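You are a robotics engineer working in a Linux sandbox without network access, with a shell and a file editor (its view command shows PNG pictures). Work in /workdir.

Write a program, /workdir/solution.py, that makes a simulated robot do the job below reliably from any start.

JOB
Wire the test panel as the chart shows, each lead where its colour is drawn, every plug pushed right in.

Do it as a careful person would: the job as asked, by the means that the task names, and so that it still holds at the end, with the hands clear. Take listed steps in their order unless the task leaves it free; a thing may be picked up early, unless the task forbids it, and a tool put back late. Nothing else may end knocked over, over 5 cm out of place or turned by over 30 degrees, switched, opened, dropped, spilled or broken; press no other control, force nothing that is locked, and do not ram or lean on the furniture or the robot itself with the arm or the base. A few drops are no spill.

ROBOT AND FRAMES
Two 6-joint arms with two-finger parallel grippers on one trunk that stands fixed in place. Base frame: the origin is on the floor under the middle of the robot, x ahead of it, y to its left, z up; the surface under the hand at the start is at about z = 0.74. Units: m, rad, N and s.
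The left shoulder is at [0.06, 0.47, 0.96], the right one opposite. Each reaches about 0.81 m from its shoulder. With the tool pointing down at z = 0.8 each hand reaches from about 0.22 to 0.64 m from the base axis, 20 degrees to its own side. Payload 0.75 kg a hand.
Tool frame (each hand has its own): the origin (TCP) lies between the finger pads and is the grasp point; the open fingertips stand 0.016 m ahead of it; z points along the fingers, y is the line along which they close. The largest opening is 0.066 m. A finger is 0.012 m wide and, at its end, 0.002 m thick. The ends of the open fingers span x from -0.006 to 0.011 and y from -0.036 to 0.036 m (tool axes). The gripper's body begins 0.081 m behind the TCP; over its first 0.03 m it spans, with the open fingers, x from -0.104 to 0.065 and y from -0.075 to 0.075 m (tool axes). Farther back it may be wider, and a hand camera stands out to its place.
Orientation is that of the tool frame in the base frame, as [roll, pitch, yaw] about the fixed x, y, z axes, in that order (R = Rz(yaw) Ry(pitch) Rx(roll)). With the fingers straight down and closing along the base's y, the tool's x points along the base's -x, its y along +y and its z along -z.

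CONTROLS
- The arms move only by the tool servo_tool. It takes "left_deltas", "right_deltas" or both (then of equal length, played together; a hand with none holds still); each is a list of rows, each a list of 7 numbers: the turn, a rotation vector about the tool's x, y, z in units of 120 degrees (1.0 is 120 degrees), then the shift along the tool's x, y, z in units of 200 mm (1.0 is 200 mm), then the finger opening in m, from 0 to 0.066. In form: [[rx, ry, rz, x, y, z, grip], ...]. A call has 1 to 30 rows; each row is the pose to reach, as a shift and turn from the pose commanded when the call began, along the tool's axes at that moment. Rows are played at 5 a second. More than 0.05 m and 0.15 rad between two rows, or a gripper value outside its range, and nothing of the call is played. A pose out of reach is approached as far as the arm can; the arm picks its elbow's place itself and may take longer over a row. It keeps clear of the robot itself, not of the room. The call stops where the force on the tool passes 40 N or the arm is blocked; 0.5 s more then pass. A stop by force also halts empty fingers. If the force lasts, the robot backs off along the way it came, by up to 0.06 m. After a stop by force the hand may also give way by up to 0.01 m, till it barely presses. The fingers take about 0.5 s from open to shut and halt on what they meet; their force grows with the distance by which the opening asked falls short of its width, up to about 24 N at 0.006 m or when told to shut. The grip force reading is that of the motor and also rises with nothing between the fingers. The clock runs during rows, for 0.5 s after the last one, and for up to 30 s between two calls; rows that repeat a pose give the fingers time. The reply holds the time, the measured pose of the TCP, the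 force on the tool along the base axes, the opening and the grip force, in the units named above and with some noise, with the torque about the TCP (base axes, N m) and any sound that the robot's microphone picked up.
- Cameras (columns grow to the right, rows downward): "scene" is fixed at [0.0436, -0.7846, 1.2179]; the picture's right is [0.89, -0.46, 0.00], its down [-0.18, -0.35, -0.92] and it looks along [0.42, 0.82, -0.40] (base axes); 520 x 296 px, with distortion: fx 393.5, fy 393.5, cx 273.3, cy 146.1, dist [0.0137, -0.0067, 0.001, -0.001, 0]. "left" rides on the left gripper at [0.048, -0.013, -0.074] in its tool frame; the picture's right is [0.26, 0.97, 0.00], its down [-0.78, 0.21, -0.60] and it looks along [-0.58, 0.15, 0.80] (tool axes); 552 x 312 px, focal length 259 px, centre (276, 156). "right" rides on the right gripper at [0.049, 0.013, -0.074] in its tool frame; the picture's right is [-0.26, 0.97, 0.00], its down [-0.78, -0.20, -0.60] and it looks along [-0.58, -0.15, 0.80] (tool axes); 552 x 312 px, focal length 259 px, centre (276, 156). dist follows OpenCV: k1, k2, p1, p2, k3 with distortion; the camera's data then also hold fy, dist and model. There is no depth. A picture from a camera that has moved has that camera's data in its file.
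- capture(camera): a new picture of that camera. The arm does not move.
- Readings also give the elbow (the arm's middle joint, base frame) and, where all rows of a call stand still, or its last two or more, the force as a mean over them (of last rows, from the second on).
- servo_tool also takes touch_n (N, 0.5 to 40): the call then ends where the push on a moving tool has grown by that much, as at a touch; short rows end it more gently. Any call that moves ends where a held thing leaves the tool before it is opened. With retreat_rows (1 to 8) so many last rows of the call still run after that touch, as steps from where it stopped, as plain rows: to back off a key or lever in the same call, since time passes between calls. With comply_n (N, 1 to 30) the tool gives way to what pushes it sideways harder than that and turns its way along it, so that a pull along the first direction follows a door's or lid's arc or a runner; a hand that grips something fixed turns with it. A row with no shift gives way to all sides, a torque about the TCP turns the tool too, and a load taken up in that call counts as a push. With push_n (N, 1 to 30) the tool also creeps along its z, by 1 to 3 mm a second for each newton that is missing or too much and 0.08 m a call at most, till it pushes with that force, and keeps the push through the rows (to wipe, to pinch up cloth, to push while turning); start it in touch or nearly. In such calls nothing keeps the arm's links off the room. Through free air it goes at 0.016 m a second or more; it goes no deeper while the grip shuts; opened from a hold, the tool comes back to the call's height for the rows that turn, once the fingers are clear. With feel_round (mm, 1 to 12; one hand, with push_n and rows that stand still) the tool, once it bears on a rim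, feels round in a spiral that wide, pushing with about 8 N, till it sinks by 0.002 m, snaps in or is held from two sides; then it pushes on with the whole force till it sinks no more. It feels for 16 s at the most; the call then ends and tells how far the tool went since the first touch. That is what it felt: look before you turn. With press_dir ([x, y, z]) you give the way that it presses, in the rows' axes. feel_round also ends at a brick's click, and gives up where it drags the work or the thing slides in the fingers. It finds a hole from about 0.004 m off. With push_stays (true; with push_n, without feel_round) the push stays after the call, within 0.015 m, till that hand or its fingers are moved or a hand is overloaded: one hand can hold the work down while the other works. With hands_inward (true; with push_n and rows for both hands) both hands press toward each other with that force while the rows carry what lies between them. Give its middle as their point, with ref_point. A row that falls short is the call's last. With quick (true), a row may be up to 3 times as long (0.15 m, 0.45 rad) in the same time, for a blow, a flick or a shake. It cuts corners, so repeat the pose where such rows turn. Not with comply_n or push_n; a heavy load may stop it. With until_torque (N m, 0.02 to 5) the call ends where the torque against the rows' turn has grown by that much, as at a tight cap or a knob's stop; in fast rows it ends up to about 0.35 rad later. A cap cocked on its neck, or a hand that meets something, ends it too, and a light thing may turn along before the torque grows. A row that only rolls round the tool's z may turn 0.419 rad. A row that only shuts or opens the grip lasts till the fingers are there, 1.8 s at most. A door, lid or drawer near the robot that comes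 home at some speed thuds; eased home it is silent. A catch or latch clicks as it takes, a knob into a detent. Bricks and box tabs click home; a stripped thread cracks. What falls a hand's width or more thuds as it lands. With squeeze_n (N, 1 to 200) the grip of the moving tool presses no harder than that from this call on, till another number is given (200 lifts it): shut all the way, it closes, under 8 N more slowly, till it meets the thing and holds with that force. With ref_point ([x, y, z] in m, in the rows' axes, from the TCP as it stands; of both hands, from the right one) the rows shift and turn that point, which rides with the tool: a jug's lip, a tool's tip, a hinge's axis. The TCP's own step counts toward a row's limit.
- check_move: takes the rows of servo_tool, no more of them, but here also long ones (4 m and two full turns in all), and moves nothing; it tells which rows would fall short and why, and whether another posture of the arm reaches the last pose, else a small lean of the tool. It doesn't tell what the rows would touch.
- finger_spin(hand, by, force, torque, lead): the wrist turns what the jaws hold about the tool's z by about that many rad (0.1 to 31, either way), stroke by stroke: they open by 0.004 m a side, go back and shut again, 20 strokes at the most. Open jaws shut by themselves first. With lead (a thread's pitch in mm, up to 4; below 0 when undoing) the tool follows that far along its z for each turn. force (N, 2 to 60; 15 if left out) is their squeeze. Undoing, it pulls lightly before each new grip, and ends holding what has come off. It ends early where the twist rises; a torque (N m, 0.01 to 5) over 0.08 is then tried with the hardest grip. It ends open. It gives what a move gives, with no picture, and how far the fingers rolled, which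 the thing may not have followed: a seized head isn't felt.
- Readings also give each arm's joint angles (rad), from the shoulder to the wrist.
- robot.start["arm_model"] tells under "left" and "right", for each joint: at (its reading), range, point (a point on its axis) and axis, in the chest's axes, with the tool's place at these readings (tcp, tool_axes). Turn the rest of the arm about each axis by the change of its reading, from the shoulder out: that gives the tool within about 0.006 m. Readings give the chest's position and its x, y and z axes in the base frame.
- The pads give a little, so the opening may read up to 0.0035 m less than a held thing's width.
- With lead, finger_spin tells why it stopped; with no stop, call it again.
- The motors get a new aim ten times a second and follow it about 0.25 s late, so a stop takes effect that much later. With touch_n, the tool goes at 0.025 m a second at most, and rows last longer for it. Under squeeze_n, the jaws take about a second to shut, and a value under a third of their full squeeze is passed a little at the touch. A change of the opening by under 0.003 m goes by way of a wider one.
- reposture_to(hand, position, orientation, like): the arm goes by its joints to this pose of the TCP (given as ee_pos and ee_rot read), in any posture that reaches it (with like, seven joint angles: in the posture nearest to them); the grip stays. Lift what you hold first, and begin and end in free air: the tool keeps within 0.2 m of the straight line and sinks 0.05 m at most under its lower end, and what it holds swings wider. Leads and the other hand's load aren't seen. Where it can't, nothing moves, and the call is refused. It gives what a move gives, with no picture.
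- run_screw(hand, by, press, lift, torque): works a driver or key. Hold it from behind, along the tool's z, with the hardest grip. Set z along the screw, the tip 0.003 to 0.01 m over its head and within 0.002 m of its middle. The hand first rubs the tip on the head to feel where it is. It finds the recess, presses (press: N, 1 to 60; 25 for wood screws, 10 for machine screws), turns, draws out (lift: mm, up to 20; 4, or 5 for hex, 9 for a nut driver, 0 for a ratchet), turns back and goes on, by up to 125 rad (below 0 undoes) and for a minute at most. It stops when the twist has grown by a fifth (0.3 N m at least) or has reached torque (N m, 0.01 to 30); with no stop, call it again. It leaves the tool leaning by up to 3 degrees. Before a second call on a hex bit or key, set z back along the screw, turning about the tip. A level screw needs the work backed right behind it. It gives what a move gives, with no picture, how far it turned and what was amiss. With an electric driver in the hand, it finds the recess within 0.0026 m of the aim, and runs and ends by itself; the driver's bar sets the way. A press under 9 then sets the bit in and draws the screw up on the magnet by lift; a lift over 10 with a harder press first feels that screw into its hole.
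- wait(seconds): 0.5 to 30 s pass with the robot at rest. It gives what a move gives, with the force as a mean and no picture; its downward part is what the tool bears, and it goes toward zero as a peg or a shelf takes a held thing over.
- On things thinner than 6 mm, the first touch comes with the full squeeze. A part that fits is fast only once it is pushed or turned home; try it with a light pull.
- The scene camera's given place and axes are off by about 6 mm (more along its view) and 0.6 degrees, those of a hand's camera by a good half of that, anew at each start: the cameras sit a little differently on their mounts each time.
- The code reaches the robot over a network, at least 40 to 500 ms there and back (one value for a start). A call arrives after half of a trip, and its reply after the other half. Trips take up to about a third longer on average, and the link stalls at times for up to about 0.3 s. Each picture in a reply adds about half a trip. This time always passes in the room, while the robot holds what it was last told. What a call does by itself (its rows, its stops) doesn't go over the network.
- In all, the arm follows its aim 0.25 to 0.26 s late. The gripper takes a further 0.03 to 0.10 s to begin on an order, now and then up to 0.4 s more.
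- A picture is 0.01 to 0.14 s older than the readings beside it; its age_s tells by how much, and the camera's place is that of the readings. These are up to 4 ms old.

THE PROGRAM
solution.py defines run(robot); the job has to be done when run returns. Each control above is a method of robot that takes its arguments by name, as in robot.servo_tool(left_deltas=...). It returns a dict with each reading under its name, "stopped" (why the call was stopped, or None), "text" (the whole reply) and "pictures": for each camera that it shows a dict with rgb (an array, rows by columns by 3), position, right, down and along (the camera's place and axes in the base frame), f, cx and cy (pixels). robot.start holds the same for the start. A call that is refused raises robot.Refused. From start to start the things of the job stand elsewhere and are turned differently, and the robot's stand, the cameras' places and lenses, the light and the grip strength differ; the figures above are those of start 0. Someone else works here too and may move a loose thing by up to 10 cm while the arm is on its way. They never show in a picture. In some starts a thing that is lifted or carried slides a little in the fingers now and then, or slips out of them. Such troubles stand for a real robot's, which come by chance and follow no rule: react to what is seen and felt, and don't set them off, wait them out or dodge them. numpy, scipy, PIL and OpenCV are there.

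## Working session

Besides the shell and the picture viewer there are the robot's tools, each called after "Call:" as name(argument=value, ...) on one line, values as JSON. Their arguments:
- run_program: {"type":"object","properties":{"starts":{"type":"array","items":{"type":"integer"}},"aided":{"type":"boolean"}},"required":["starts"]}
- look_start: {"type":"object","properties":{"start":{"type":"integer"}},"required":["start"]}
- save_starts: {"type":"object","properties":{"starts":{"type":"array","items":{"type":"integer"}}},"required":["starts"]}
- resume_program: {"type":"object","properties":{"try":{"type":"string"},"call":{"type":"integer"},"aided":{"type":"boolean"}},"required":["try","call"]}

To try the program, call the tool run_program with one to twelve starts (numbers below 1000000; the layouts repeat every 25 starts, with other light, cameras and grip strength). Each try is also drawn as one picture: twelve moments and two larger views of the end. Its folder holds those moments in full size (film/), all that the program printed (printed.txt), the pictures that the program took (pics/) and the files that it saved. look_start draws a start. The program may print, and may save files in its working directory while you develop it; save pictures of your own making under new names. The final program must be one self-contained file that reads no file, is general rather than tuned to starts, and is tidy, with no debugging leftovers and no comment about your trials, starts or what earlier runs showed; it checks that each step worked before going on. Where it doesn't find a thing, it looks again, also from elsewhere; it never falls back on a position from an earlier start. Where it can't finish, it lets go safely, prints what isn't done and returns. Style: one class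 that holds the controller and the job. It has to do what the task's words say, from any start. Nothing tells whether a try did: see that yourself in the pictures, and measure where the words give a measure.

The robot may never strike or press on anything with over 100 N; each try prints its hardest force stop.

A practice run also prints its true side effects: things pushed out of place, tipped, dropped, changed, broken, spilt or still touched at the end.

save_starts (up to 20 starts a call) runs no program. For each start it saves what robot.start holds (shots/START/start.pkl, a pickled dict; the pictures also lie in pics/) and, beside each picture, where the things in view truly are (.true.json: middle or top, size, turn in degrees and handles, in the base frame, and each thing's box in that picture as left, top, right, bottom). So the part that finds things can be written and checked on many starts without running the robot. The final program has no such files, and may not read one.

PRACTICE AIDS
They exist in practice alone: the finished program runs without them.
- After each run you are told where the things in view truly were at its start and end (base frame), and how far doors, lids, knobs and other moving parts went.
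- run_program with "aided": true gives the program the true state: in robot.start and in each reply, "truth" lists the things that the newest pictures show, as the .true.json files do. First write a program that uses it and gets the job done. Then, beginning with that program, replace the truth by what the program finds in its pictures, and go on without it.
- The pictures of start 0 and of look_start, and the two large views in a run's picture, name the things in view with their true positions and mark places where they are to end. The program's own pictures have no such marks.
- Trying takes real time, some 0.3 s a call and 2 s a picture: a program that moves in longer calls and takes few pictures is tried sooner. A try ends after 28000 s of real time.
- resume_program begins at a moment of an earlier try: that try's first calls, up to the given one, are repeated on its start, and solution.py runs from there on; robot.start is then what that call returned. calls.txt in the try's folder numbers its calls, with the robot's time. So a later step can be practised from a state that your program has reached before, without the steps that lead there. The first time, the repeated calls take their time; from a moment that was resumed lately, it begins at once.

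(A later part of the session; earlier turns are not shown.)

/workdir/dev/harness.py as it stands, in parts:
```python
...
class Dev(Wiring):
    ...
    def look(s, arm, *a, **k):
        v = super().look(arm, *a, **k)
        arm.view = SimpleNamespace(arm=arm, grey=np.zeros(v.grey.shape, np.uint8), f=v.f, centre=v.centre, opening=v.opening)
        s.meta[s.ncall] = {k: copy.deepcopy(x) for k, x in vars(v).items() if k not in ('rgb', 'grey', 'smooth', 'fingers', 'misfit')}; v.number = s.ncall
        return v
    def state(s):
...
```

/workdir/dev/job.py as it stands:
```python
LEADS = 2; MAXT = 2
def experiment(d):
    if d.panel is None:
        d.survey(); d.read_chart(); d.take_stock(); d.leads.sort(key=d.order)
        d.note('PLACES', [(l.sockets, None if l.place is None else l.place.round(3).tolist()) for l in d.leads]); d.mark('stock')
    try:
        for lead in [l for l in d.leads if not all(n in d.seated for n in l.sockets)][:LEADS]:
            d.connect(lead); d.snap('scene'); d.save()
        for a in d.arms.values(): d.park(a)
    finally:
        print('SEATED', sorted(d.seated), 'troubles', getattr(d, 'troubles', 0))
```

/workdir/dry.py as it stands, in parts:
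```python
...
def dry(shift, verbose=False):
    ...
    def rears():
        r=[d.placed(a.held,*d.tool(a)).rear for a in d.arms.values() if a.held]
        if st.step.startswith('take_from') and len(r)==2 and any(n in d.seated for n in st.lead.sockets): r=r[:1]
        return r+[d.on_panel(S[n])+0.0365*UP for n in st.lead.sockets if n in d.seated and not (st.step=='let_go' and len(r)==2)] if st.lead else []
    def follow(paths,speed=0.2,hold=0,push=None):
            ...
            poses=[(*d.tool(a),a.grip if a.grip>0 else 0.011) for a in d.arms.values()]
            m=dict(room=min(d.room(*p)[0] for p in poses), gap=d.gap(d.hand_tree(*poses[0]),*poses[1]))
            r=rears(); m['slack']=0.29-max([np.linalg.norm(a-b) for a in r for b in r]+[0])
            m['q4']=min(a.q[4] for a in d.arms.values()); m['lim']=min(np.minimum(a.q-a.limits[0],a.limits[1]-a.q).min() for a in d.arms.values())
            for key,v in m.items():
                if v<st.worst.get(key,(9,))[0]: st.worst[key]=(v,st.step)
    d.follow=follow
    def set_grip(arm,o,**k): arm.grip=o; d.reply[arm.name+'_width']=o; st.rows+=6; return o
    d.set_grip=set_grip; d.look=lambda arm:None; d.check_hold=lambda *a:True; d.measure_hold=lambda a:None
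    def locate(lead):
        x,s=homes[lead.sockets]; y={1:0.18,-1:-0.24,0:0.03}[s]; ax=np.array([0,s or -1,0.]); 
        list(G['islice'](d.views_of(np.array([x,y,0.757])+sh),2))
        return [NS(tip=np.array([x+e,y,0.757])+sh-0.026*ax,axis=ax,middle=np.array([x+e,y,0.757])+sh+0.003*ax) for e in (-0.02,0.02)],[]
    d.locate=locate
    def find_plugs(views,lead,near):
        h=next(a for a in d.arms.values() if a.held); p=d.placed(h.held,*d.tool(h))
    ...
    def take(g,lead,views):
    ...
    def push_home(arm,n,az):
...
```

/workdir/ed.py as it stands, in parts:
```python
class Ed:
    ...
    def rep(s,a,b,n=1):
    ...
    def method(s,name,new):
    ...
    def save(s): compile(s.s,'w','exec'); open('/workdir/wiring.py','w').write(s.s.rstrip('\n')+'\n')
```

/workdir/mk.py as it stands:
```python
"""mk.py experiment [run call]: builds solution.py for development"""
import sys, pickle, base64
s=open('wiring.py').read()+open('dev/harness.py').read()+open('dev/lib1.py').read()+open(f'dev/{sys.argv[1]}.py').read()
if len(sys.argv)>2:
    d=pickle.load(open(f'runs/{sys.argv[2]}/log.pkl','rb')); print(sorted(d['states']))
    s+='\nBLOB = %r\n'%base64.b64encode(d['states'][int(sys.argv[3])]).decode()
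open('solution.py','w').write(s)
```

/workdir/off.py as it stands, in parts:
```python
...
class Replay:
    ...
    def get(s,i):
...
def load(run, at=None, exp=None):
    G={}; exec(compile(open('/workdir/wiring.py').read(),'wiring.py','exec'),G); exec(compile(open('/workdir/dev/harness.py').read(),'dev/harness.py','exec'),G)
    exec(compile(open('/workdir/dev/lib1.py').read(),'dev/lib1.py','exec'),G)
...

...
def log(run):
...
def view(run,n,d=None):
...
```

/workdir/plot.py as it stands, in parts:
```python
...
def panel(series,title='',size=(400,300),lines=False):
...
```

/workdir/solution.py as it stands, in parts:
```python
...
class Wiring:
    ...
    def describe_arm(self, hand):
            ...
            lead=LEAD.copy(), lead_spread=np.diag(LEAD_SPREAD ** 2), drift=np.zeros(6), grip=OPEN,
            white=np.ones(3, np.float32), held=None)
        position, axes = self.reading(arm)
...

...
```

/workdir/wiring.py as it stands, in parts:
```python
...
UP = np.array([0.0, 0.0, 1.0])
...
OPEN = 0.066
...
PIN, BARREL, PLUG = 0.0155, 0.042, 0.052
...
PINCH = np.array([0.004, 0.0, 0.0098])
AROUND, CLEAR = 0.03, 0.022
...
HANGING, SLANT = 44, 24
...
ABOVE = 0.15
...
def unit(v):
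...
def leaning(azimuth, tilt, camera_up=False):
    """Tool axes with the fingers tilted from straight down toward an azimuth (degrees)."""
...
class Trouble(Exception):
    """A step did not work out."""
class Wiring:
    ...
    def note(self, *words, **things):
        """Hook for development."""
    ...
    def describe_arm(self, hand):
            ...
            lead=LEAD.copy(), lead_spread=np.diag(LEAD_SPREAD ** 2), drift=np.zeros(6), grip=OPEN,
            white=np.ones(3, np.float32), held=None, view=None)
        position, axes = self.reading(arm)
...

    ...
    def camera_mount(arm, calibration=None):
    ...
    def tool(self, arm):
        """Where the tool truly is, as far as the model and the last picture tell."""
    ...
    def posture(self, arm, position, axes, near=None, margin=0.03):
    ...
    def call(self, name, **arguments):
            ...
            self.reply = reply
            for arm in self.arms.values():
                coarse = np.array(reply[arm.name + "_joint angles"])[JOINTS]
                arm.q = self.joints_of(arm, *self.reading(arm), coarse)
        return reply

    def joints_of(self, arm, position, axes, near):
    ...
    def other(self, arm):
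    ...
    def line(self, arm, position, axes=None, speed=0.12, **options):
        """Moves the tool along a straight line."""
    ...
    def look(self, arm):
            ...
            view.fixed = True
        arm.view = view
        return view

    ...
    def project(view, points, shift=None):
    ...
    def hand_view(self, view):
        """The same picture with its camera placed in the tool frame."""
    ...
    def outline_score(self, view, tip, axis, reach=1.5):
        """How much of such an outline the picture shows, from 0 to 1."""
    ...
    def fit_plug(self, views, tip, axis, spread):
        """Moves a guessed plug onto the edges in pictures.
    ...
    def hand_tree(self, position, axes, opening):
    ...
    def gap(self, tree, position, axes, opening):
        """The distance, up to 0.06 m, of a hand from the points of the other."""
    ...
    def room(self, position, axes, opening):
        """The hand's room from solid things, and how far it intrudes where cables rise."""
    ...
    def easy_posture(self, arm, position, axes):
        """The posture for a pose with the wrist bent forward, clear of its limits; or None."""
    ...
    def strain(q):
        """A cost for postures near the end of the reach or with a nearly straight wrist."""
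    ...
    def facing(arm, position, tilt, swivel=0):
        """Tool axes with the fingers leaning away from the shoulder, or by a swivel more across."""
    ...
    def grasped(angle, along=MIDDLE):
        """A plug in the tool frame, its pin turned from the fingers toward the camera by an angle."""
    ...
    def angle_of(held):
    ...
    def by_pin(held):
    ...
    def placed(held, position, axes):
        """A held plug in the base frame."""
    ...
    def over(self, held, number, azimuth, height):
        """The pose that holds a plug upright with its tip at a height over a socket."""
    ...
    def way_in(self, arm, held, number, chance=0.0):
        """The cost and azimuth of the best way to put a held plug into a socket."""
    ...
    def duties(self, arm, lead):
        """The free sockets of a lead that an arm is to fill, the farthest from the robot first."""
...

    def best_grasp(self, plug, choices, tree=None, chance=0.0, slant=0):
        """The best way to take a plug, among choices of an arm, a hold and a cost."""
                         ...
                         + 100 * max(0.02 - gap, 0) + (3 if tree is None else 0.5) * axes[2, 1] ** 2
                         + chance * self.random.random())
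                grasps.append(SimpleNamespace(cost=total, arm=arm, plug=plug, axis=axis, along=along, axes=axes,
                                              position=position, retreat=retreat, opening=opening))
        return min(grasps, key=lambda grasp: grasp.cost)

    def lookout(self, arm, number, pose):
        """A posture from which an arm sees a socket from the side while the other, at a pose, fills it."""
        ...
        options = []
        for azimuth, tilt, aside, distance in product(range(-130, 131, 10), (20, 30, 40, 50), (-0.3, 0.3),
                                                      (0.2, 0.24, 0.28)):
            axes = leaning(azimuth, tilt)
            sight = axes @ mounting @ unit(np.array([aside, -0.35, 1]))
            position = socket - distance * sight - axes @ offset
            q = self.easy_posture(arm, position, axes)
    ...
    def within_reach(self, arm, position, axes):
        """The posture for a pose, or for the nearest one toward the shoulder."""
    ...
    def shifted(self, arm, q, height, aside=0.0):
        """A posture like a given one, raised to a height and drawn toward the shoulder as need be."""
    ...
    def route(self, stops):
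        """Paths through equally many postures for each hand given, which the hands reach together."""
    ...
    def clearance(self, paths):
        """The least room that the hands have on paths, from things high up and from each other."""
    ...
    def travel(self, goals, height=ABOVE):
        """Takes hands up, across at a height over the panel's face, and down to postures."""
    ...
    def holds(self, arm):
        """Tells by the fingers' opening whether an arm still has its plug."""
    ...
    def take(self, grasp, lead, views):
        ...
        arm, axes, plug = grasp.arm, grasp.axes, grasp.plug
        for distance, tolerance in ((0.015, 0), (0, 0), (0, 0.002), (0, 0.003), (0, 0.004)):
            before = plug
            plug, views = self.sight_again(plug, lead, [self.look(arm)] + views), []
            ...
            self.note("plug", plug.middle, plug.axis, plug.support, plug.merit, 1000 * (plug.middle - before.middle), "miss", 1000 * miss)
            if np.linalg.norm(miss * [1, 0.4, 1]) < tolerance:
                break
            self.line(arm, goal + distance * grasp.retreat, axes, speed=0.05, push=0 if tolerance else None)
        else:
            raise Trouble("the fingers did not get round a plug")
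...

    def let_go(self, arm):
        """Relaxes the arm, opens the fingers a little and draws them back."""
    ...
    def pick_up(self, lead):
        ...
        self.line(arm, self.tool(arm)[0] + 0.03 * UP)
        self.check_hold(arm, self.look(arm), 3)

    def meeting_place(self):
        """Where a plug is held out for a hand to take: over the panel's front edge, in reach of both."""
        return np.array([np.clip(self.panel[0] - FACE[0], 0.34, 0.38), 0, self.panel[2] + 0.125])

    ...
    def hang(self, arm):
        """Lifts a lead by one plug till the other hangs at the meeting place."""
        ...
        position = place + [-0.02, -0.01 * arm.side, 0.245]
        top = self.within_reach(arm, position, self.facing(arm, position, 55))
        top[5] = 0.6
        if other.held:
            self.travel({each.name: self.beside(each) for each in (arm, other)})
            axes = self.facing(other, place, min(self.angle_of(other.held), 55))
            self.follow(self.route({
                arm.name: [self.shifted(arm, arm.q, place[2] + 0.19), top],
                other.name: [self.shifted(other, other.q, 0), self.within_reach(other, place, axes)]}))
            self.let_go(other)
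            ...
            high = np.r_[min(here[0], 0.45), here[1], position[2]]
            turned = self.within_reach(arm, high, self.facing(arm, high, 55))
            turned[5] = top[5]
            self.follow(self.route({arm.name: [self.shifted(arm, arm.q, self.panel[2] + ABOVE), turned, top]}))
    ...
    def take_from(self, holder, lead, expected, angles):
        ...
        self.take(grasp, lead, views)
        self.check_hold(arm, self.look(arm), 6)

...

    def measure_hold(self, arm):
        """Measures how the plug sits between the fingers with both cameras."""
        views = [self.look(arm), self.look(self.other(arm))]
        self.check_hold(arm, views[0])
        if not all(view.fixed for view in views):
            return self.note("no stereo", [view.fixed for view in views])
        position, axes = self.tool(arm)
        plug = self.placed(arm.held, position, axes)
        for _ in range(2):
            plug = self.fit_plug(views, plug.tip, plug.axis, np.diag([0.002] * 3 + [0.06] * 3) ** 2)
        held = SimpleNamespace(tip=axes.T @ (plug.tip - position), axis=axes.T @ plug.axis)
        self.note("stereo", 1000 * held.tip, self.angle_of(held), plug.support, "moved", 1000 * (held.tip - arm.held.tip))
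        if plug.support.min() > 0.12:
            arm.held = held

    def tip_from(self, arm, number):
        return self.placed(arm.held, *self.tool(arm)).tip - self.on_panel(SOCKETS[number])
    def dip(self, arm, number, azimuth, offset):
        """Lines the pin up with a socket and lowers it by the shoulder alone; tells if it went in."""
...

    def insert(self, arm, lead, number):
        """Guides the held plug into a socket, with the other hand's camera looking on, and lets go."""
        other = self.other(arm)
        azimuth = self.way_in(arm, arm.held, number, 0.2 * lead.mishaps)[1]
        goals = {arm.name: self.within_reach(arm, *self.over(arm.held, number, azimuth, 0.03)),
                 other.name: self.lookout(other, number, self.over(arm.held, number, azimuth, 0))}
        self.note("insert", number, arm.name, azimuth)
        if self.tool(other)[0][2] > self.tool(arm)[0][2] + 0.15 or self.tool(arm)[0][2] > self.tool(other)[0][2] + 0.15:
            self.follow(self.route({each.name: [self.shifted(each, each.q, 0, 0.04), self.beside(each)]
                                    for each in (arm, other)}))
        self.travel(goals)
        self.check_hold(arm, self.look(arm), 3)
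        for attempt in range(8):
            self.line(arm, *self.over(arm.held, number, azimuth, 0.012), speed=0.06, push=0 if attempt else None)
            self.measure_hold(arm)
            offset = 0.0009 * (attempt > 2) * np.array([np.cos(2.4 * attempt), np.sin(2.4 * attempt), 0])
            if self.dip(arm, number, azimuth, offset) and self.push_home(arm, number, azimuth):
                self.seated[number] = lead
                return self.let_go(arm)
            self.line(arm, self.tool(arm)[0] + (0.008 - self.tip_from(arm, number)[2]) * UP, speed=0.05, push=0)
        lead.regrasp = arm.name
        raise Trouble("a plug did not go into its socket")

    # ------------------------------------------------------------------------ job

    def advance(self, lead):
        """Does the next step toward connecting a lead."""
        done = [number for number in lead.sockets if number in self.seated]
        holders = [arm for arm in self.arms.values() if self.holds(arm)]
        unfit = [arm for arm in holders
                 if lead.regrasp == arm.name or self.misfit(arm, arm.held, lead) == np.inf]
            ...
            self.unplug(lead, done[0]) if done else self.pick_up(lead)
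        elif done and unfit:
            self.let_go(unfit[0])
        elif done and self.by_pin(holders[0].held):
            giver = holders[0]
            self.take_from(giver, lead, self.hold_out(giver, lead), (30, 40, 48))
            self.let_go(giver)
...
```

```bash
cd /workdir && cat > /tmp/e3.py <<'E'
import sys; sys.path.insert(0,'/workdir')
from ed import Ed
e=Ed()
e.method('check_hold','''
    def fit_hold(self, view, held, turns, slides, depths):
        """The hold that best fits a picture, among those turned, slid and set deeper from a given one."""
        turns, slides, depths = (grid.ravel() for grid in np.meshgrid(turns, slides, depths))
        angles = np.radians(self.angle_of(held) + turns)
        axes = -np.c_[np.sin(angles), 0 * angles, np.cos(angles)]
        along = (PINCH - held.tip) @ held.axis
        tips = (held.tip + along * held.axis + (slides[:, None] - along) * axes
                + depths[:, None] * np.cross(axes, [0, 1, 0]))
        local = self.hand_view(view)
        best = (self.outline_score(local, tips, axes, 1.0) - 0.03 * (turns / np.abs(turns).max()) ** 2
                - 0.02 * np.abs(slides / slides.max()) - 0.02 * np.abs(depths / depths.max())).argmax()
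        return self.fit_plug([local], tips[best], axes[best], np.diag([0.001, 0.0004, 0.001, 0.035, 0.015, 0.035]) ** 2)

    def check_hold(self, arm, view, doubt=0.0):
        """Measures how the plug sits between the fingers, if it is in doubt or has shifted; tells if so."""
        if not self.holds(arm):
            raise Trouble("a plug is not between the fingers")
        held = arm.held
        if self.by_pin(held):
            return False
        fit = self.fit_hold(view, held, np.arange(-6 - doubt, 6.1 + doubt, 3), np.arange(-0.006, 0.0061, 0.0005),
                            np.arange(-0.002, 0.0021, 0.001))
        swung = max((self.fit_hold(view, self.grasped(angle), np.arange(-12, 13, 4), np.arange(-0.014, 0.0141, 0.001),
                                   np.arange(-0.004, 0.0041, 0.002)) for angle in (15, 40, 65, 90, 115)),
                    key=lambda other: other.support[0])
        self.note("hold", 1000 * fit.tip, self.angle_of(fit), fit.support, "was", 1000 * held.tip, self.angle_of(held), "wide", 1000 * swung.tip, self.angle_of(swung), swung.support)
        if swung.support[0] > fit.support[0] + 0.1:
            fit = swung
        marks, local = np.array([[0], [PIN], [BARREL]]), self.hand_view(view)
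        shift = np.abs(self.project(local, fit.tip + marks * fit.axis)
                       - self.project(local, held.tip + marks * held.axis))[:, 1].max()
        if fit.support[0] > 0.2 and (doubt or shift > 3):
            arm.held = fit
        return arm.held is fit
''')
e.save()
E
python /tmp/e3.py; cat > hw.py <<'E'
"""wide against narrow hold fits on logged pictures"""
import off, numpy as np, sys, time
from types import SimpleNamespace as NS
for run in sys.argv[1:]:
    L=off.log(run); d,G=off.load(run,min(L['states']))
    for n,m in sorted(L['meta'].items()):
        if not (0.007<m['opening']<0.0135) or m['arm'].held is None: continue
        v=off.view(run,n,d); a=v.arm; held=a.held; t=time.time()
        fit=d.fit_hold(v,held,np.arange(-9,9.1,3),np.arange(-0.006,0.0061,0.0005),np.arange(-0.002,0.0021,0.001))
        ws=[d.fit_hold(v,d.grasped(angle),np.arange(-12,13,4),np.arange(-0.014,0.0141,0.001),np.arange(-0.004,0.0041,0.002)) for angle in (15,40,65,90,115)]
        w=max(ws,key=lambda o:o.support[0])
        tr=[x for x in (L['log'][n-1-L['first']][2].get('truth') or []) if x['name'].endswith('plug')]
        o,mt=d.camera_mount(a); R=v.axes@mt.T; p=v.position-R@o
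        s=''
        if tr:
            x=min(tr,key=lambda x:np.linalg.norm(np.array(x['centre'])-p)); s='%s tilt %s vs %d'%(x['name'][:5],x.get('tilt'),np.degrees(np.arccos((R@(w if w.support[0]>fit.support[0]+0.1 else fit).axis)[2])))
        print(run[-3:],n,a.name[0],'%d %.2f'%(d.angle_of(fit),fit.support[0]),'|',' '.join('%d:%.2f'%(d.angle_of(x),x.support[0]) for x in ws),'***' if w.support[0]>fit.support[0]+0.1 else '',s)
E
python hw.py 035_start2 035_start8 | awk 'NR<=22 || NR%3==0'
```

```text
rt2 66 l 46 0.56 | 28:0.30 42:0.52 56:0.34 81:0.21 107:0.17  yello tilt 91 vs 92
rt2 93 r 38 0.49 | 29:0.45 35:0.51 55:0.37 94:0.31 101:0.26  yello tilt 27 vs 27
rt2 96 l 50 0.48 | 28:0.37 44:0.64 50:0.55 86:0.38 103:0.26 *** yello tilt 2 vs 1
rt2 98 l 45 0.50 | 28:0.35 44:0.62 56:0.47 90:0.35 106:0.21 *** yello tilt 6 vs 5
rt2 99 r 42 0.23 | 21:0.31 43:0.22 77:0.27 98:0.54 102:0.57 *** yello tilt 78 vs 82
rt2 105 l 49 0.53 | 28:0.37 43:0.63 56:0.48 86:0.23 101:0.27 *** yello tilt 1 vs 2
rt2 107 l 48 0.56 | 29:0.32 42:0.53 51:0.51 86:0.21 102:0.28  yello tilt 1 vs 2
rt2 114 r 43 0.31 | 23:0.22 47:0.30 64:0.31 97:0.50 102:0.48 *** yello tilt 59 vs 58
rt2 116 r 44 0.30 | 19:0.26 40:0.29 73:0.27 94:0.46 101:0.51 *** yello tilt 53 vs 56
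rt2 123 r 43 0.36 | 18:0.31 41:0.36 73:0.30 95:0.48 102:0.50 *** yello tilt 54 vs 59
rt2 125 r 48 0.33 | 23:0.27 41:0.26 65:0.32 90:0.36 104:0.42  yello tilt 61 vs 4
rt2 128 r 37 0.30 | 23:0.28 40:0.32 61:0.35 102:0.42 106:0.50 *** yello tilt 65 vs 65
rt2 135 r 43 0.27 | 14:0.28 40:0.32 77:0.41 90:0.39 108:0.50 *** yello tilt 69 vs 70
rt2 137 r 30 0.32 | 15:0.27 39:0.27 62:0.28 94:0.22 112:0.46 *** yello tilt 74 vs 75
rt2 139 r 32 0.28 | 18:0.26 48:0.33 61:0.29 94:0.32 116:0.37  yello tilt 77 vs 5
rt2 142 r 30 0.32 | 18:0.30 39:0.33 56:0.29 86:0.34 114:0.50 *** yello tilt 82 vs 80
rt2 151 r 34 0.32 | 18:0.27 36:0.23 65:0.29 95:0.31 115:0.42 *** yello tilt 81 vs 81
rt2 153 r 36 0.27 | 10:0.38 36:0.30 65:0.26 94:0.32 115:0.39 *** yello tilt 81 vs 81
rt2 155 r 37 0.23 | 15:0.28 39:0.27 69:0.28 94:0.23 115:0.39 *** yello tilt 80 vs 81
rt2 160 r 29 0.29 | 19:0.32 35:0.32 60:0.32 90:0.33 114:0.52 *** yello tilt 81 vs 80
rt2 167 r 30 0.27 | 18:0.29 35:0.25 64:0.29 89:0.27 115:0.40 *** yello tilt 81 vs 81
rt2 169 r 31 0.30 | 10:0.31 39:0.26 65:0.28 86:0.24 115:0.39  yello tilt 81 vs 3
rt2 176 r 30 0.34 | 15:0.28 43:0.29 64:0.24 94:0.30 114:0.51 *** yello tilt 81 vs 80
rt2 188 r 27 0.30 | 15:0.28 40:0.23 64:0.25 94:0.29 115:0.42 *** yello tilt 80 vs 80
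rt2 201 r 32 0.30 | 18:0.29 35:0.25 73:0.23 85:0.32 115:0.38  yello tilt 83 vs 0
rt2 215 r 31 0.19 | 27:0.28 51:0.30 68:0.27 89:0.30 115:0.51 *** yello tilt 86 vs 85
rt2 224 r 29 0.30 | 18:0.35 38:0.24 60:0.34 93:0.26 115:0.46 *** yello tilt 86 vs 85
rt2 235 r 23 0.22 | 18:0.24 47:0.31 73:0.25 93:0.33 114:0.42 *** yello tilt 86 vs 85
rt8 89 r 54 0.54 | 23:0.26 53:0.50 55:0.53 90:0.28 105:0.30  yello tilt 1 vs 1
rt8 114 r 28 0.35 | 26:0.34 27:0.28 61:0.26 89:0.28 102:0.24  yello tilt 34 vs 26
rt8 129 r 23 0.50 | 23:0.54 26:0.45 63:0.24 86:0.36 102:0.28  yello tilt 1 vs 4
rt8 158 r 22 0.53 | 22:0.53 27:0.44 65:0.26 89:0.33 106:0.26  yello tilt 0 vs 2
rt8 199 r 56 0.69 | 28:0.29 48:0.48 60:0.65 86:0.35 113:0.24  black tilt 1 vs 3
rt8 218 r 57 0.56 | 27:0.22 48:0.36 57:0.57 89:0.28 101:0.29  black tilt 2 vs 1
rt8 228 l 48 0.52 | 28:0.33 48:0.53 55:0.39 82:0.28 106:0.22  black tilt 26 vs 28
rt8 242 r 56 0.64 | 27:0.23 48:0.40 56:0.64 85:0.30 102:0.20  black tilt 2 vs 0
rt8 249 l 48 0.50 | 27:0.31 40:0.50 56:0.44 82:0.29 107:0.21  black tilt 26 vs 28
rt8 264 r 54 0.60 | 28:0.34 53:0.58 55:0.55 82:0.35 101:0.27  black tilt 3 vs 0
```

```bash
cd /workdir && cat > /tmp/e4.py <<'E'
import sys; sys.path.insert(0,'/workdir')
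from ed import Ed
e=Ed()
e.method('check_hold','''
    def check_hold(self, arm, view, doubt=False):
        """Measures how the plug sits between the fingers, if it is in doubt or has shifted."""
        if not self.holds(arm):
            raise Trouble("a plug is not between the fingers")
        held, local = arm.held, self.hand_view(view)
        if self.by_pin(held):
            return
        fits = [self.fit_hold(view, held, 2, 0.001, 0.0005), self.fit_hold(view, held, 9, 0.006, 0.002)]
        fits += [self.fit_hold(view, self.grasped(angle), 12, 0.014, 0.004) for angle in (15, 40, 65, 90, 115)]
        fit = fits[np.argmax([fit.support[0] for fit in fits] - np.r_[0, 0.03, [0.07] * 5])]
        marks = np.array([[0], [PIN], [BARREL]])
        shift = np.abs(self.project(local, fit.tip + marks * fit.axis)
                       - self.project(local, held.tip + marks * held.axis))[:, 1].max()
        self.note("hold", arm.name, 1000 * fit.tip, self.angle_of(fit), fit.support, "was", 1000 * held.tip, self.angle_of(held), fits[0].support, shift)
        if fit.support[0] > 0.2 and (doubt or shift > 3):
            arm.held = fit
''')
e.method('fit_hold','''
    def fit_hold(self, view, held, swing, slide, depth):
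        """The hold that best fits a picture, among those swung, slid and set deeper from a given one."""
        shares = np.array(list(product(*(np.linspace(-1, 1, count) for count in (7, 25, 5)))))
        angles = np.radians(self.angle_of(held) + swing * shares[:, 0])
        axes = -np.c_[np.sin(angles), 0 * angles, np.cos(angles)]
        along = (PINCH - held.tip) @ held.axis
        tips = (held.tip + along * held.axis + (slide * shares[:, 1:2] - along) * axes
                + depth * shares[:, 2:] * np.cross(axes, [0, 1, 0]))
        local = self.hand_view(view)
        best = (self.outline_score(local, tips, axes, 1.0) - 0.02 * np.abs(shares).sum(axis=1)).argmax()
        return self.fit_plug([local], tips[best], axes[best],
                             np.diag([0.001, 0.0004, 0.001, 0.035, 0.015, 0.035]) ** 2)
''')
e.rep("self.check_hold(arm, self.look(arm), 3)","self.check_hold(arm, self.look(arm), True)",3)
e.rep("self.check_hold(arm, self.look(arm), 6)","self.check_hold(arm, self.look(arm), True)",2)
# take: tolerances
e.rep('''        for distance, tolerance in ((0.015, 0), (0, 0), (0, 0.002), (0, 0.003), (0, 0.004)):
''','''        lying = grasp.position[2] < self.panel[2] + 0.02
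        for distance, tolerance in ((0.015, 0), (0, 0), (0, 0.002), (0, 0.003), (0, 0.004)):
''')
e.rep('''            if np.linalg.norm(miss * [1, 0.4, 1]) < tolerance:
                break
            self.line(arm, goal + distance * grasp.retreat, axes, speed=0.05, push=0 if tolerance else None)
''','''            if np.linalg.norm(miss * [1, 0.4, 1]) < tolerance * (1 + 0.8 * lying):
                break
            self.line(arm, goal + distance * grasp.retreat, axes, speed=0.05,
                      push=0 if lying and not distance else None)
''')
# grasp costs
e.rep('''    def best_grasp(self, plug, choices, tree=None, chance=0.0, slant=0):''','''    def best_grasp(self, plug, choices, tree=None, chance=0.0, slant=0, like=None):''')
e.rep('''                         + chance * self.random.random())
                grasps.append''','''                         + chance * self.random.random())
                if tree is not None:
                    total += max(0.3 - ahead[0], 0) + (0 if like is None else 1.5 - np.trace(axes.T @ like) / 2)
                grasps.append''')
e.method('take_from','''
    def views_near(self, grasp, tree):
        """Yields pictures of a plug in the air, taken a little way back from a planned grasp."""
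        arm, target = grasp.arm, grasp.plug.middle
        offset, mounting = self.camera_mount(arm)
        wanted = unit(target - grasp.position - grasp.axes @ offset)
        options, sights = [], []
        for azimuth, tilt in product(range(-130, 131, 10), (15, 30, 45)):
            axes = leaning(azimuth, tilt)
            sight = axes @ mounting @ unit(np.array([0, -0.15, 1]))
            position = target - 0.2 * sight - axes @ offset
            q = self.easy_posture(arm, position, axes)
            if q is not None and self.room(position, axes, OPEN)[0] > 0.03 \\
                    and self.gap(tree, position, axes, OPEN) > 0.025:
                options.append((np.linalg.norm(sight - wanted) + 0.5 * self.strain(q) - tilt / 100, q, sight))
        arm.grip = OPEN
        for _, q, sight in sorted(options, key=lambda option: option[0]):
            if all(np.linalg.norm(sight - other) > 0.27 for other in sights):
                self.travel({arm.name: q}, 0 if sights else ABOVE)
                sights.append(sight)
                yield self.look(arm)

    def take_from(self, holder, lead, expected, angles):
        """Has the other hand find and take a plug that an arm holds out or lets hang."""
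        arm = self.other(holder)
        choices = self.wanted(arm, lead, angles)
        tree = self.hand_tree(*self.tool(holder), self.reply[holder.name + "_width"])
        slant = SLANT if angles == (HANGING,) and self.duties(arm, lead) else 0
        grasp = self.best_grasp(expected, choices, tree, 0.3 * lead.mishaps, slant)
        if grasp.cost == np.inf:
            raise Trouble("a plug cannot be handed over")
        views = []
        for view, merit in zip(self.views_near(grasp, tree), (None, 0.55, 0.4, 0.3)):
            views.append(view)
            plugs = merit and [plug for plug in self.find_plugs(views, lead, expected.middle)
                               if plug.merit > merit and plug.axis @ expected.axis > 0.5]
            self.note("in air", [(p.middle.round(3).tolist(), p.axis.round(2).tolist(), p.merits.round(2).tolist()) for p in (plugs or [])[:2]])
            if plugs:
                break
        else:
            raise Trouble("a plug was not seen in the air")
        grasp = self.best_grasp(plugs[0], choices, tree, 0.1 * lead.mishaps, slant, grasp.axes)
        if grasp.cost == np.inf:
            raise Trouble("a plug cannot be handed over")
        self.note("air grasp", arm.name, grasp.cost, self.angle_of(grasp), grasp.axes[:, 2])
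        arm.grip, arm.drift = grasp.opening, np.zeros(6)
        stops = [self.easy_posture(arm, grasp.position + back * grasp.retreat, grasp.axes) for back in (0.1, 0.075, 0.05)]
        self.follow(self.route({arm.name: [q for q in stops if q is not None] or [arm.q]}))
        self.take(grasp, lead, views)
        self.check_hold(arm, self.look(arm), True)
''')
e.rep("self.panel[2] + 0.125])","self.panel[2] + 0.14])")
e.method('beside','''
    def held_at(self, arm, position, tilt):
        """A posture at a place with the fingers leaning away from the shoulder, by about a tilt."""
        for change in (0, -8, -16, -24, -32):
            q = self.easy_posture(arm, position, self.facing(arm, position, tilt + change))
            if q is not None:
                return q
        return self.within_reach(arm, position, self.facing(arm, position, 30))

    def beside(self, arm):
        """A posture next to the meeting place."""
        return self.held_at(arm, self.meeting_place() + [0, 0.07 * arm.side, 0.03], 45)

    def come_level(self):
        """Brings the hands side by side, the higher one first, so that a lead between them stays slack."""
        low, high = sorted(self.arms.values(), key=lambda arm: self.tool(arm)[0][2])
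        position, axes = self.tool(high)
        if position[2] > self.tool(low)[0][2] + 0.15:
            lower = self.posture(high, position + [0, 0.055 * high.side, -0.06], axes)
            self.follow(self.route({high.name: [lower, self.beside(high)], low.name: [low.q, self.beside(low)]}))
''')
e.rep('''        top = self.within_reach(arm, position, self.facing(arm, position, 55))
''','''        top = self.held_at(arm, position, 55)
''')
e.rep('''            self.travel({each.name: self.beside(each) for each in (arm, other)})
            axes = self.facing(other, place, min(self.angle_of(other.held), 55))
''','''            self.come_level()
            self.travel({each.name: self.beside(each) for each in (arm, other)})
''')
e.rep('''self.within_reach(other, place, axes)]}))''','''self.held_at(other, place + 0.015 * UP, 45)]}))''')
e.rep('''            turned = self.within_reach(arm, high, self.facing(arm, high, 55))
''','''            turned = self.held_at(arm, high, 55)
''')
# lookout
e.rep('''        for azimuth, tilt, aside, distance in product(range(-130, 131, 10), (20, 30, 40, 50), (-0.3, 0.3),
                                                      (0.2, 0.24, 0.28)):
            axes = leaning(azimuth, tilt)
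            sight = axes @ mounting @ unit(np.array([aside, -0.35, 1]))
''','''        free = np.array([[-0.42, -0.43, 1], [0.42, -0.43, 1]] if arm.held else [[0, -0.25, 1]])
        for azimuth, tilt, ray, distance in product(range(-130, 131, 10), (10, 20, 30, 40, 50), unit(free),
                                                    (0.2, 0.24, 0.28)):
            axes = leaning(azimuth, tilt)
            sight = axes @ mounting @ ray
''')
e.method('measure_hold','''
    def measure_hold(self, arm):
        """Measures how the plug sits between the fingers with both cameras."""
        views = [self.look(arm), self.look(self.other(arm))]
        self.check_hold(arm, views[0])
        if not all(view.fixed for view in views):
            return self.note("no stereo", [view.fixed for view in views])
        position, axes = self.tool(arm)
        plug = self.placed(arm.held, position, axes)
        for _ in range(2):
            plug = self.fit_plug(views, plug.tip, plug.axis, np.diag([0.002] * 3 + [0.06] * 3) ** 2)
        held = SimpleNamespace(tip=axes.T @ (plug.tip - position), axis=axes.T @ plug.axis)
        self.note("stereo", 1000 * held.tip, self.angle_of(held), plug.support, "moved", 1000 * (held.tip - arm.held.tip))
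        if plug.support.min() > 0.12:
            arm.held = held
''')
e.method('insert','''
    def insert(self, arm, lead, number):
        """Guides the held plug into a socket, with the other hand's camera looking on, and lets go."""
        other = self.other(arm)
        azimuth = self.way_in(arm, arm.held, number, 0.2 * lead.mishaps)[1]
        if not other.held:
            other.grip = OPEN
        goals = {arm.name: self.within_reach(arm, *self.over(arm.held, number, azimuth, 0.03)),
                 other.name: self.lookout(other, number, self.over(arm.held, number, azimuth, 0))}
        self.note("insert", number, arm.name, azimuth)
        self.come_level()
        self.travel(goals)
        planned = arm.held
        self.check_hold(arm, self.look(arm), True)
        for attempt in range(8):
            if abs(self.angle_of(arm.held) - self.angle_of(planned)) > 5 \\
                    and self.room(*self.over(arm.held, number, azimuth, -PIN), CLEAR)[0] < -0.006:
                raise Trouble("a plug has swung in the fingers")
            self.line(arm, *self.over(arm.held, number, azimuth, 0.012), speed=0.06, push=0 if attempt else None)
            self.measure_hold(arm)
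            offset = 0.0009 * (attempt > 2) * np.array([np.cos(2.4 * attempt), np.sin(2.4 * attempt), 0])
            if self.dip(arm, number, azimuth, offset) and self.push_home(arm, number, azimuth):
                self.seated[number] = lead
                return self.let_go(arm)
            self.line(arm, self.tool(arm)[0] + (0.008 - self.tip_from(arm, number)[2]) * UP, speed=0.05, push=0)
        lead.regrasp = arm.name
        raise Trouble("a plug did not go into its socket")
''')
e.rep('''        elif done and unfit:
            self.let_go(unfit[0])
        elif done and self.by_pin(holders[0].held):
            giver = holders[0]
''','''        elif done and len(holders) == 2:
            self.let_go((unfit + [arm for arm in holders if self.by_pin(arm.held)] + holders)[0])
        elif done and (unfit or self.by_pin(holders[0].held)):
            giver = holders[0]
''')
e.rep('''        holders = [arm for arm in self.arms.values() if self.holds(arm)]
''','''        for arm in self.arms.values():
            if self.holds(arm):
                self.check_hold(arm, arm.view)
        holders = [arm for arm in self.arms.values() if arm.held]
''')
e.save()
s=open('/workdir/dev/harness.py').read()
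s=s.replace("""        arm.view = SimpleNamespace(arm=arm, grey=np.zeros(v.grey.shape, np.uint8), f=v.f, centre=v.centre, opening=v.opening)
        s.meta[s.ncall] = {k: copy.deepcopy(x) for k, x in vars(v).items() if k not in ('rgb', 'grey', 'smooth', 'fingers', 'misfit')}; v.number = s.ncall
""","""        arm.view = None
        s.meta[s.ncall] = {k: copy.deepcopy(x) for k, x in vars(v).items() if k not in ('rgb', 'grey', 'smooth', 'fingers', 'misfit')}; v.number = s.ncall
""")
open('/workdir/dev/harness.py','w').write(s)
# no stored view after all: the watcher checks its own hold when it looks
e=Ed()
e.rep('''        for arm in self.arms.values():
            if self.holds(arm):
                self.check_hold(arm, arm.view)
        holders = [arm for arm in self.arms.values() if arm.held]
''','''        holders = [arm for arm in self.arms.values() if self.holds(arm)]
''')
e.rep("        arm.view = view\n","")
e.rep(", held=None, view=None)",", held=None)")
e.rep('''        self.check_hold(arm, views[0])
        if not all''','''        self.check_hold(arm, views[0])
        if self.holds(views[1].arm):
            self.check_hold(views[1].arm, views[1])
        if not all''')
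e.save()
s=open('/workdir/dev/harness.py').read().replace("        arm.view = None\n","")
open('/workdir/dev/harness.py','w').write(s)
E
python /tmp/e4.py; (python dry.py 1 > /tmp/d1.txt 2>&1 &) ; python dry.py 7; sleep 5; cat /tmp/d1.txt
```

```text
(5, 12) L52(0.4) hang[20 29 -6] R44(0.5) L>5@-20(0.3) R>12@20(0.3) 58s ['gap 0.003 insert']
(3, 4) L45(0.4) hang[ 9 37 -6] R44(1.4) L>3@-15(0.3) R>4@30(1.1) 63s ['gap 0.003 insert']
(0, 6) R45(4.2) hang[  8 -37  -5] L44(0.6) hang[ 7 38 -6] R85(0.3) L>0@-60(0.4) L29(0.6) L>6@-5(0.3) 101s ['gap 0.002 insert']
(1, 2) R45(4.2) hang[  8 -37  -5] L44(1.2) hang[ 7 38 -6] R85(0.3) L>1@30(1.0) L29(1.0) L>2@-25(0.7) 100s ['gap 0.002 insert']
(9, 15) L45(0.5) hang[ 9 37 -6] R44(0.3) L>9@-10(0.4) R>15@35(0.1) 59s ['gap 0.003 insert']
(7, 16) L45(1.0) hang[ 9 37 -6] R44(0.5) L>7@-5(0.9) R>16@25(0.3) 62s ['gap 0.003 insert']
(8, 17) L52(1.6) hang[20 29 -6] R44(0.8) L>8@-15(1.4) R>17@20(0.6) 63s ['gap 0.003 insert']
(11, 14) R45(1.6) hang[  8 -37  -5] L44(0.6) R>11@90(1.5) L>14@-10(0.4) 54s ['gap 0.003 insert']
(10, 13) R45(2.0) hang[  8 -37  -5] L44(0.8) R>10@30(1.8) L>13@-70(0.6) 58s ['gap 0.003 insert']
shift (0.05, 0.1) sim 622.2 cpu 42
(5, 12) R45(0.6) hang[ 10 -36  -5] L85(0.3) R>5@10(0.4) R29(0.3) R>12@15(0.3) 80s ['gap 0.003 insert']
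(3, 4) L45(0.4) hang[11 36 -6] R44(1.1) L>3@-25(0.2) R>4@-25(1.2) 62s ['gap 0.001 insert']
(0, 6) R45(0.3) hang[ 10 -36  -5] L44(0.6) L>0@-10(0.4) R>6@35(0.1) 57s ['gap 0.002 insert']
(1, 2) R45(0.7) hang[ 10 -36  -5] L44(1.0) L>2@-20(0.7) R>1@30(0.8) 56s ['gap 0.002 insert']
(9, 15) L45(0.4) hang[11 36 -6] R44(0.5) L>9@-25(0.3) R>15@25(0.3) 60s ['gap 0.001 insert']
(7, 16) L45(1.0) hang[11 36 -6] R44(0.6) L>7@-15(0.8) R>16@20(0.4) 60s ['gap 0.001 insert']
(8, 17) L45(1.4) hang[11 36 -6] R44(0.9) L>8@-20(1.2) R>17@80(0.7) 57s ['gap 0.001 insert']
(11, 14) R45(1.7) hang[ 10 -36  -5] L44(0.6) R>11@90(1.5) L>14@-20(0.3) 59s ['gap 0.002 insert']
(10, 13) R45(2.2) hang[ 10 -36  -5] L44(0.9) R>10@-30(2.0) L>13@-20(0.6) 62s ['gap 0.002 insert']
shift (0, 0) sim 557.2 cpu 40
```

```bash
cd /workdir && cat > /tmp/e5.py <<'E'
import sys; sys.path.insert(0,'/workdir')
from ed import Ed
e=Ed()
e.method('come_level','''
    def come_level(self):
        """Brings hands that are one over the other side by side, keeping the lead between them slack."""
        low, high = sorted(self.arms.values(), key=lambda arm: self.tool(arm)[0][2])
        (bottom, _), (top, axes) = self.tool(low), self.tool(high)
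        if top[2] < bottom[2] + 0.15:
            return
        tries = []
        for aside, drop in ((0.045, 0.045), (0.06, 0.05), (0.045, 0.03), (0.07, 0.06)):
            position = top + [0, aside * high.side, -drop]
            tries.append(self.route({high.name: [self.posture(high, position, axes), self.beside(high)],
                                     low.name: [self.shifted(low, low.q, 0, aside), self.beside(low)]}))
        self.follow(max(tries, key=lambda paths: min(self.clearance(paths), 0.01)))
''')
e.save()
E
python /tmp/e5.py; (python dry.py 1 > /tmp/d1.txt 2>&1 &) ; python dry.py 7; sleep 5; cat /tmp/d1.txt
```

```text
(5, 12) L52(0.4) hang[20 29 -6] R44(0.5) L>5@-20(0.3) R>12@20(0.3) 58s 
(3, 4) L45(0.4) hang[ 9 37 -6] R44(1.4) L>3@-15(0.3) R>4@30(1.1) 63s 
(0, 6) R45(4.2) hang[  8 -37  -5] L44(0.6) hang[ 7 38 -6] R85(0.3) L>0@-60(0.4) L29(0.6) L>6@-5(0.3) 102s ['gap 0.006 let_go']
(1, 2) R45(4.2) hang[  8 -37  -5] L44(1.2) hang[ 7 38 -6] R85(0.3) L>1@30(1.0) L29(1.0) L>2@-25(0.7) 100s ['gap 0.006 let_go']
(9, 15) L45(0.5) hang[ 9 37 -6] R44(0.3) L>9@-10(0.4) R>15@35(0.1) 59s 
(7, 16) L45(1.0) hang[ 9 37 -6] R44(0.5) L>7@-5(0.9) R>16@25(0.3) 62s 
(8, 17) L52(1.6) hang[20 29 -6] R44(0.8) L>8@-15(1.4) R>17@20(0.6) 63s 
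(11, 14) R45(1.6) hang[  8 -37  -5] L44(0.6) R>11@90(1.5) L>14@-10(0.4) 54s 
(10, 13) R45(2.0) hang[  8 -37  -5] L44(0.8) R>10@30(1.8) L>13@-70(0.6) 58s 
shift (0.05, 0.1) sim 623.0 cpu 43
(5, 12) R45(0.6) hang[ 10 -36  -5] L85(0.3) R>5@10(0.4) R29(0.3) R>12@15(0.3) 81s ['gap 0.006 let_go']
(3, 4) L45(0.4) hang[11 36 -6] R44(1.1) L>3@-25(0.2) R>4@-25(1.2) 62s 
(0, 6) R45(0.3) hang[ 10 -36  -5] L44(0.6) L>0@-10(0.4) R>6@35(0.1) 57s 
(1, 2) R45(0.7) hang[ 10 -36  -5] L44(1.0) L>2@-20(0.7) R>1@30(0.8) 56s 
(9, 15) L45(0.4) hang[11 36 -6] R44(0.5) L>9@-25(0.3) R>15@25(0.3) 60s 
(7, 16) L45(1.0) hang[11 36 -6] R44(0.6) L>7@-15(0.8) R>16@20(0.4) 60s 
(8, 17) L45(1.4) hang[11 36 -6] R44(0.9) L>8@-20(1.2) R>17@80(0.7) 57s 
(11, 14) R45(1.7) hang[ 10 -36  -5] L44(0.6) R>11@90(1.5) L>14@-20(0.3) 59s 
(10, 13) R45(2.2) hang[ 10 -36  -5] L44(0.9) R>10@-30(2.0) L>13@-20(0.6) 62s 
shift (0, 0) sim 557.6 cpu 41
```

```bash
cd /workdir && sed -i 's/^LEADS = .*/LEADS = 9; MAXT = 3/' dev/job.py && python mk.py job
```

```text
(no output)
```

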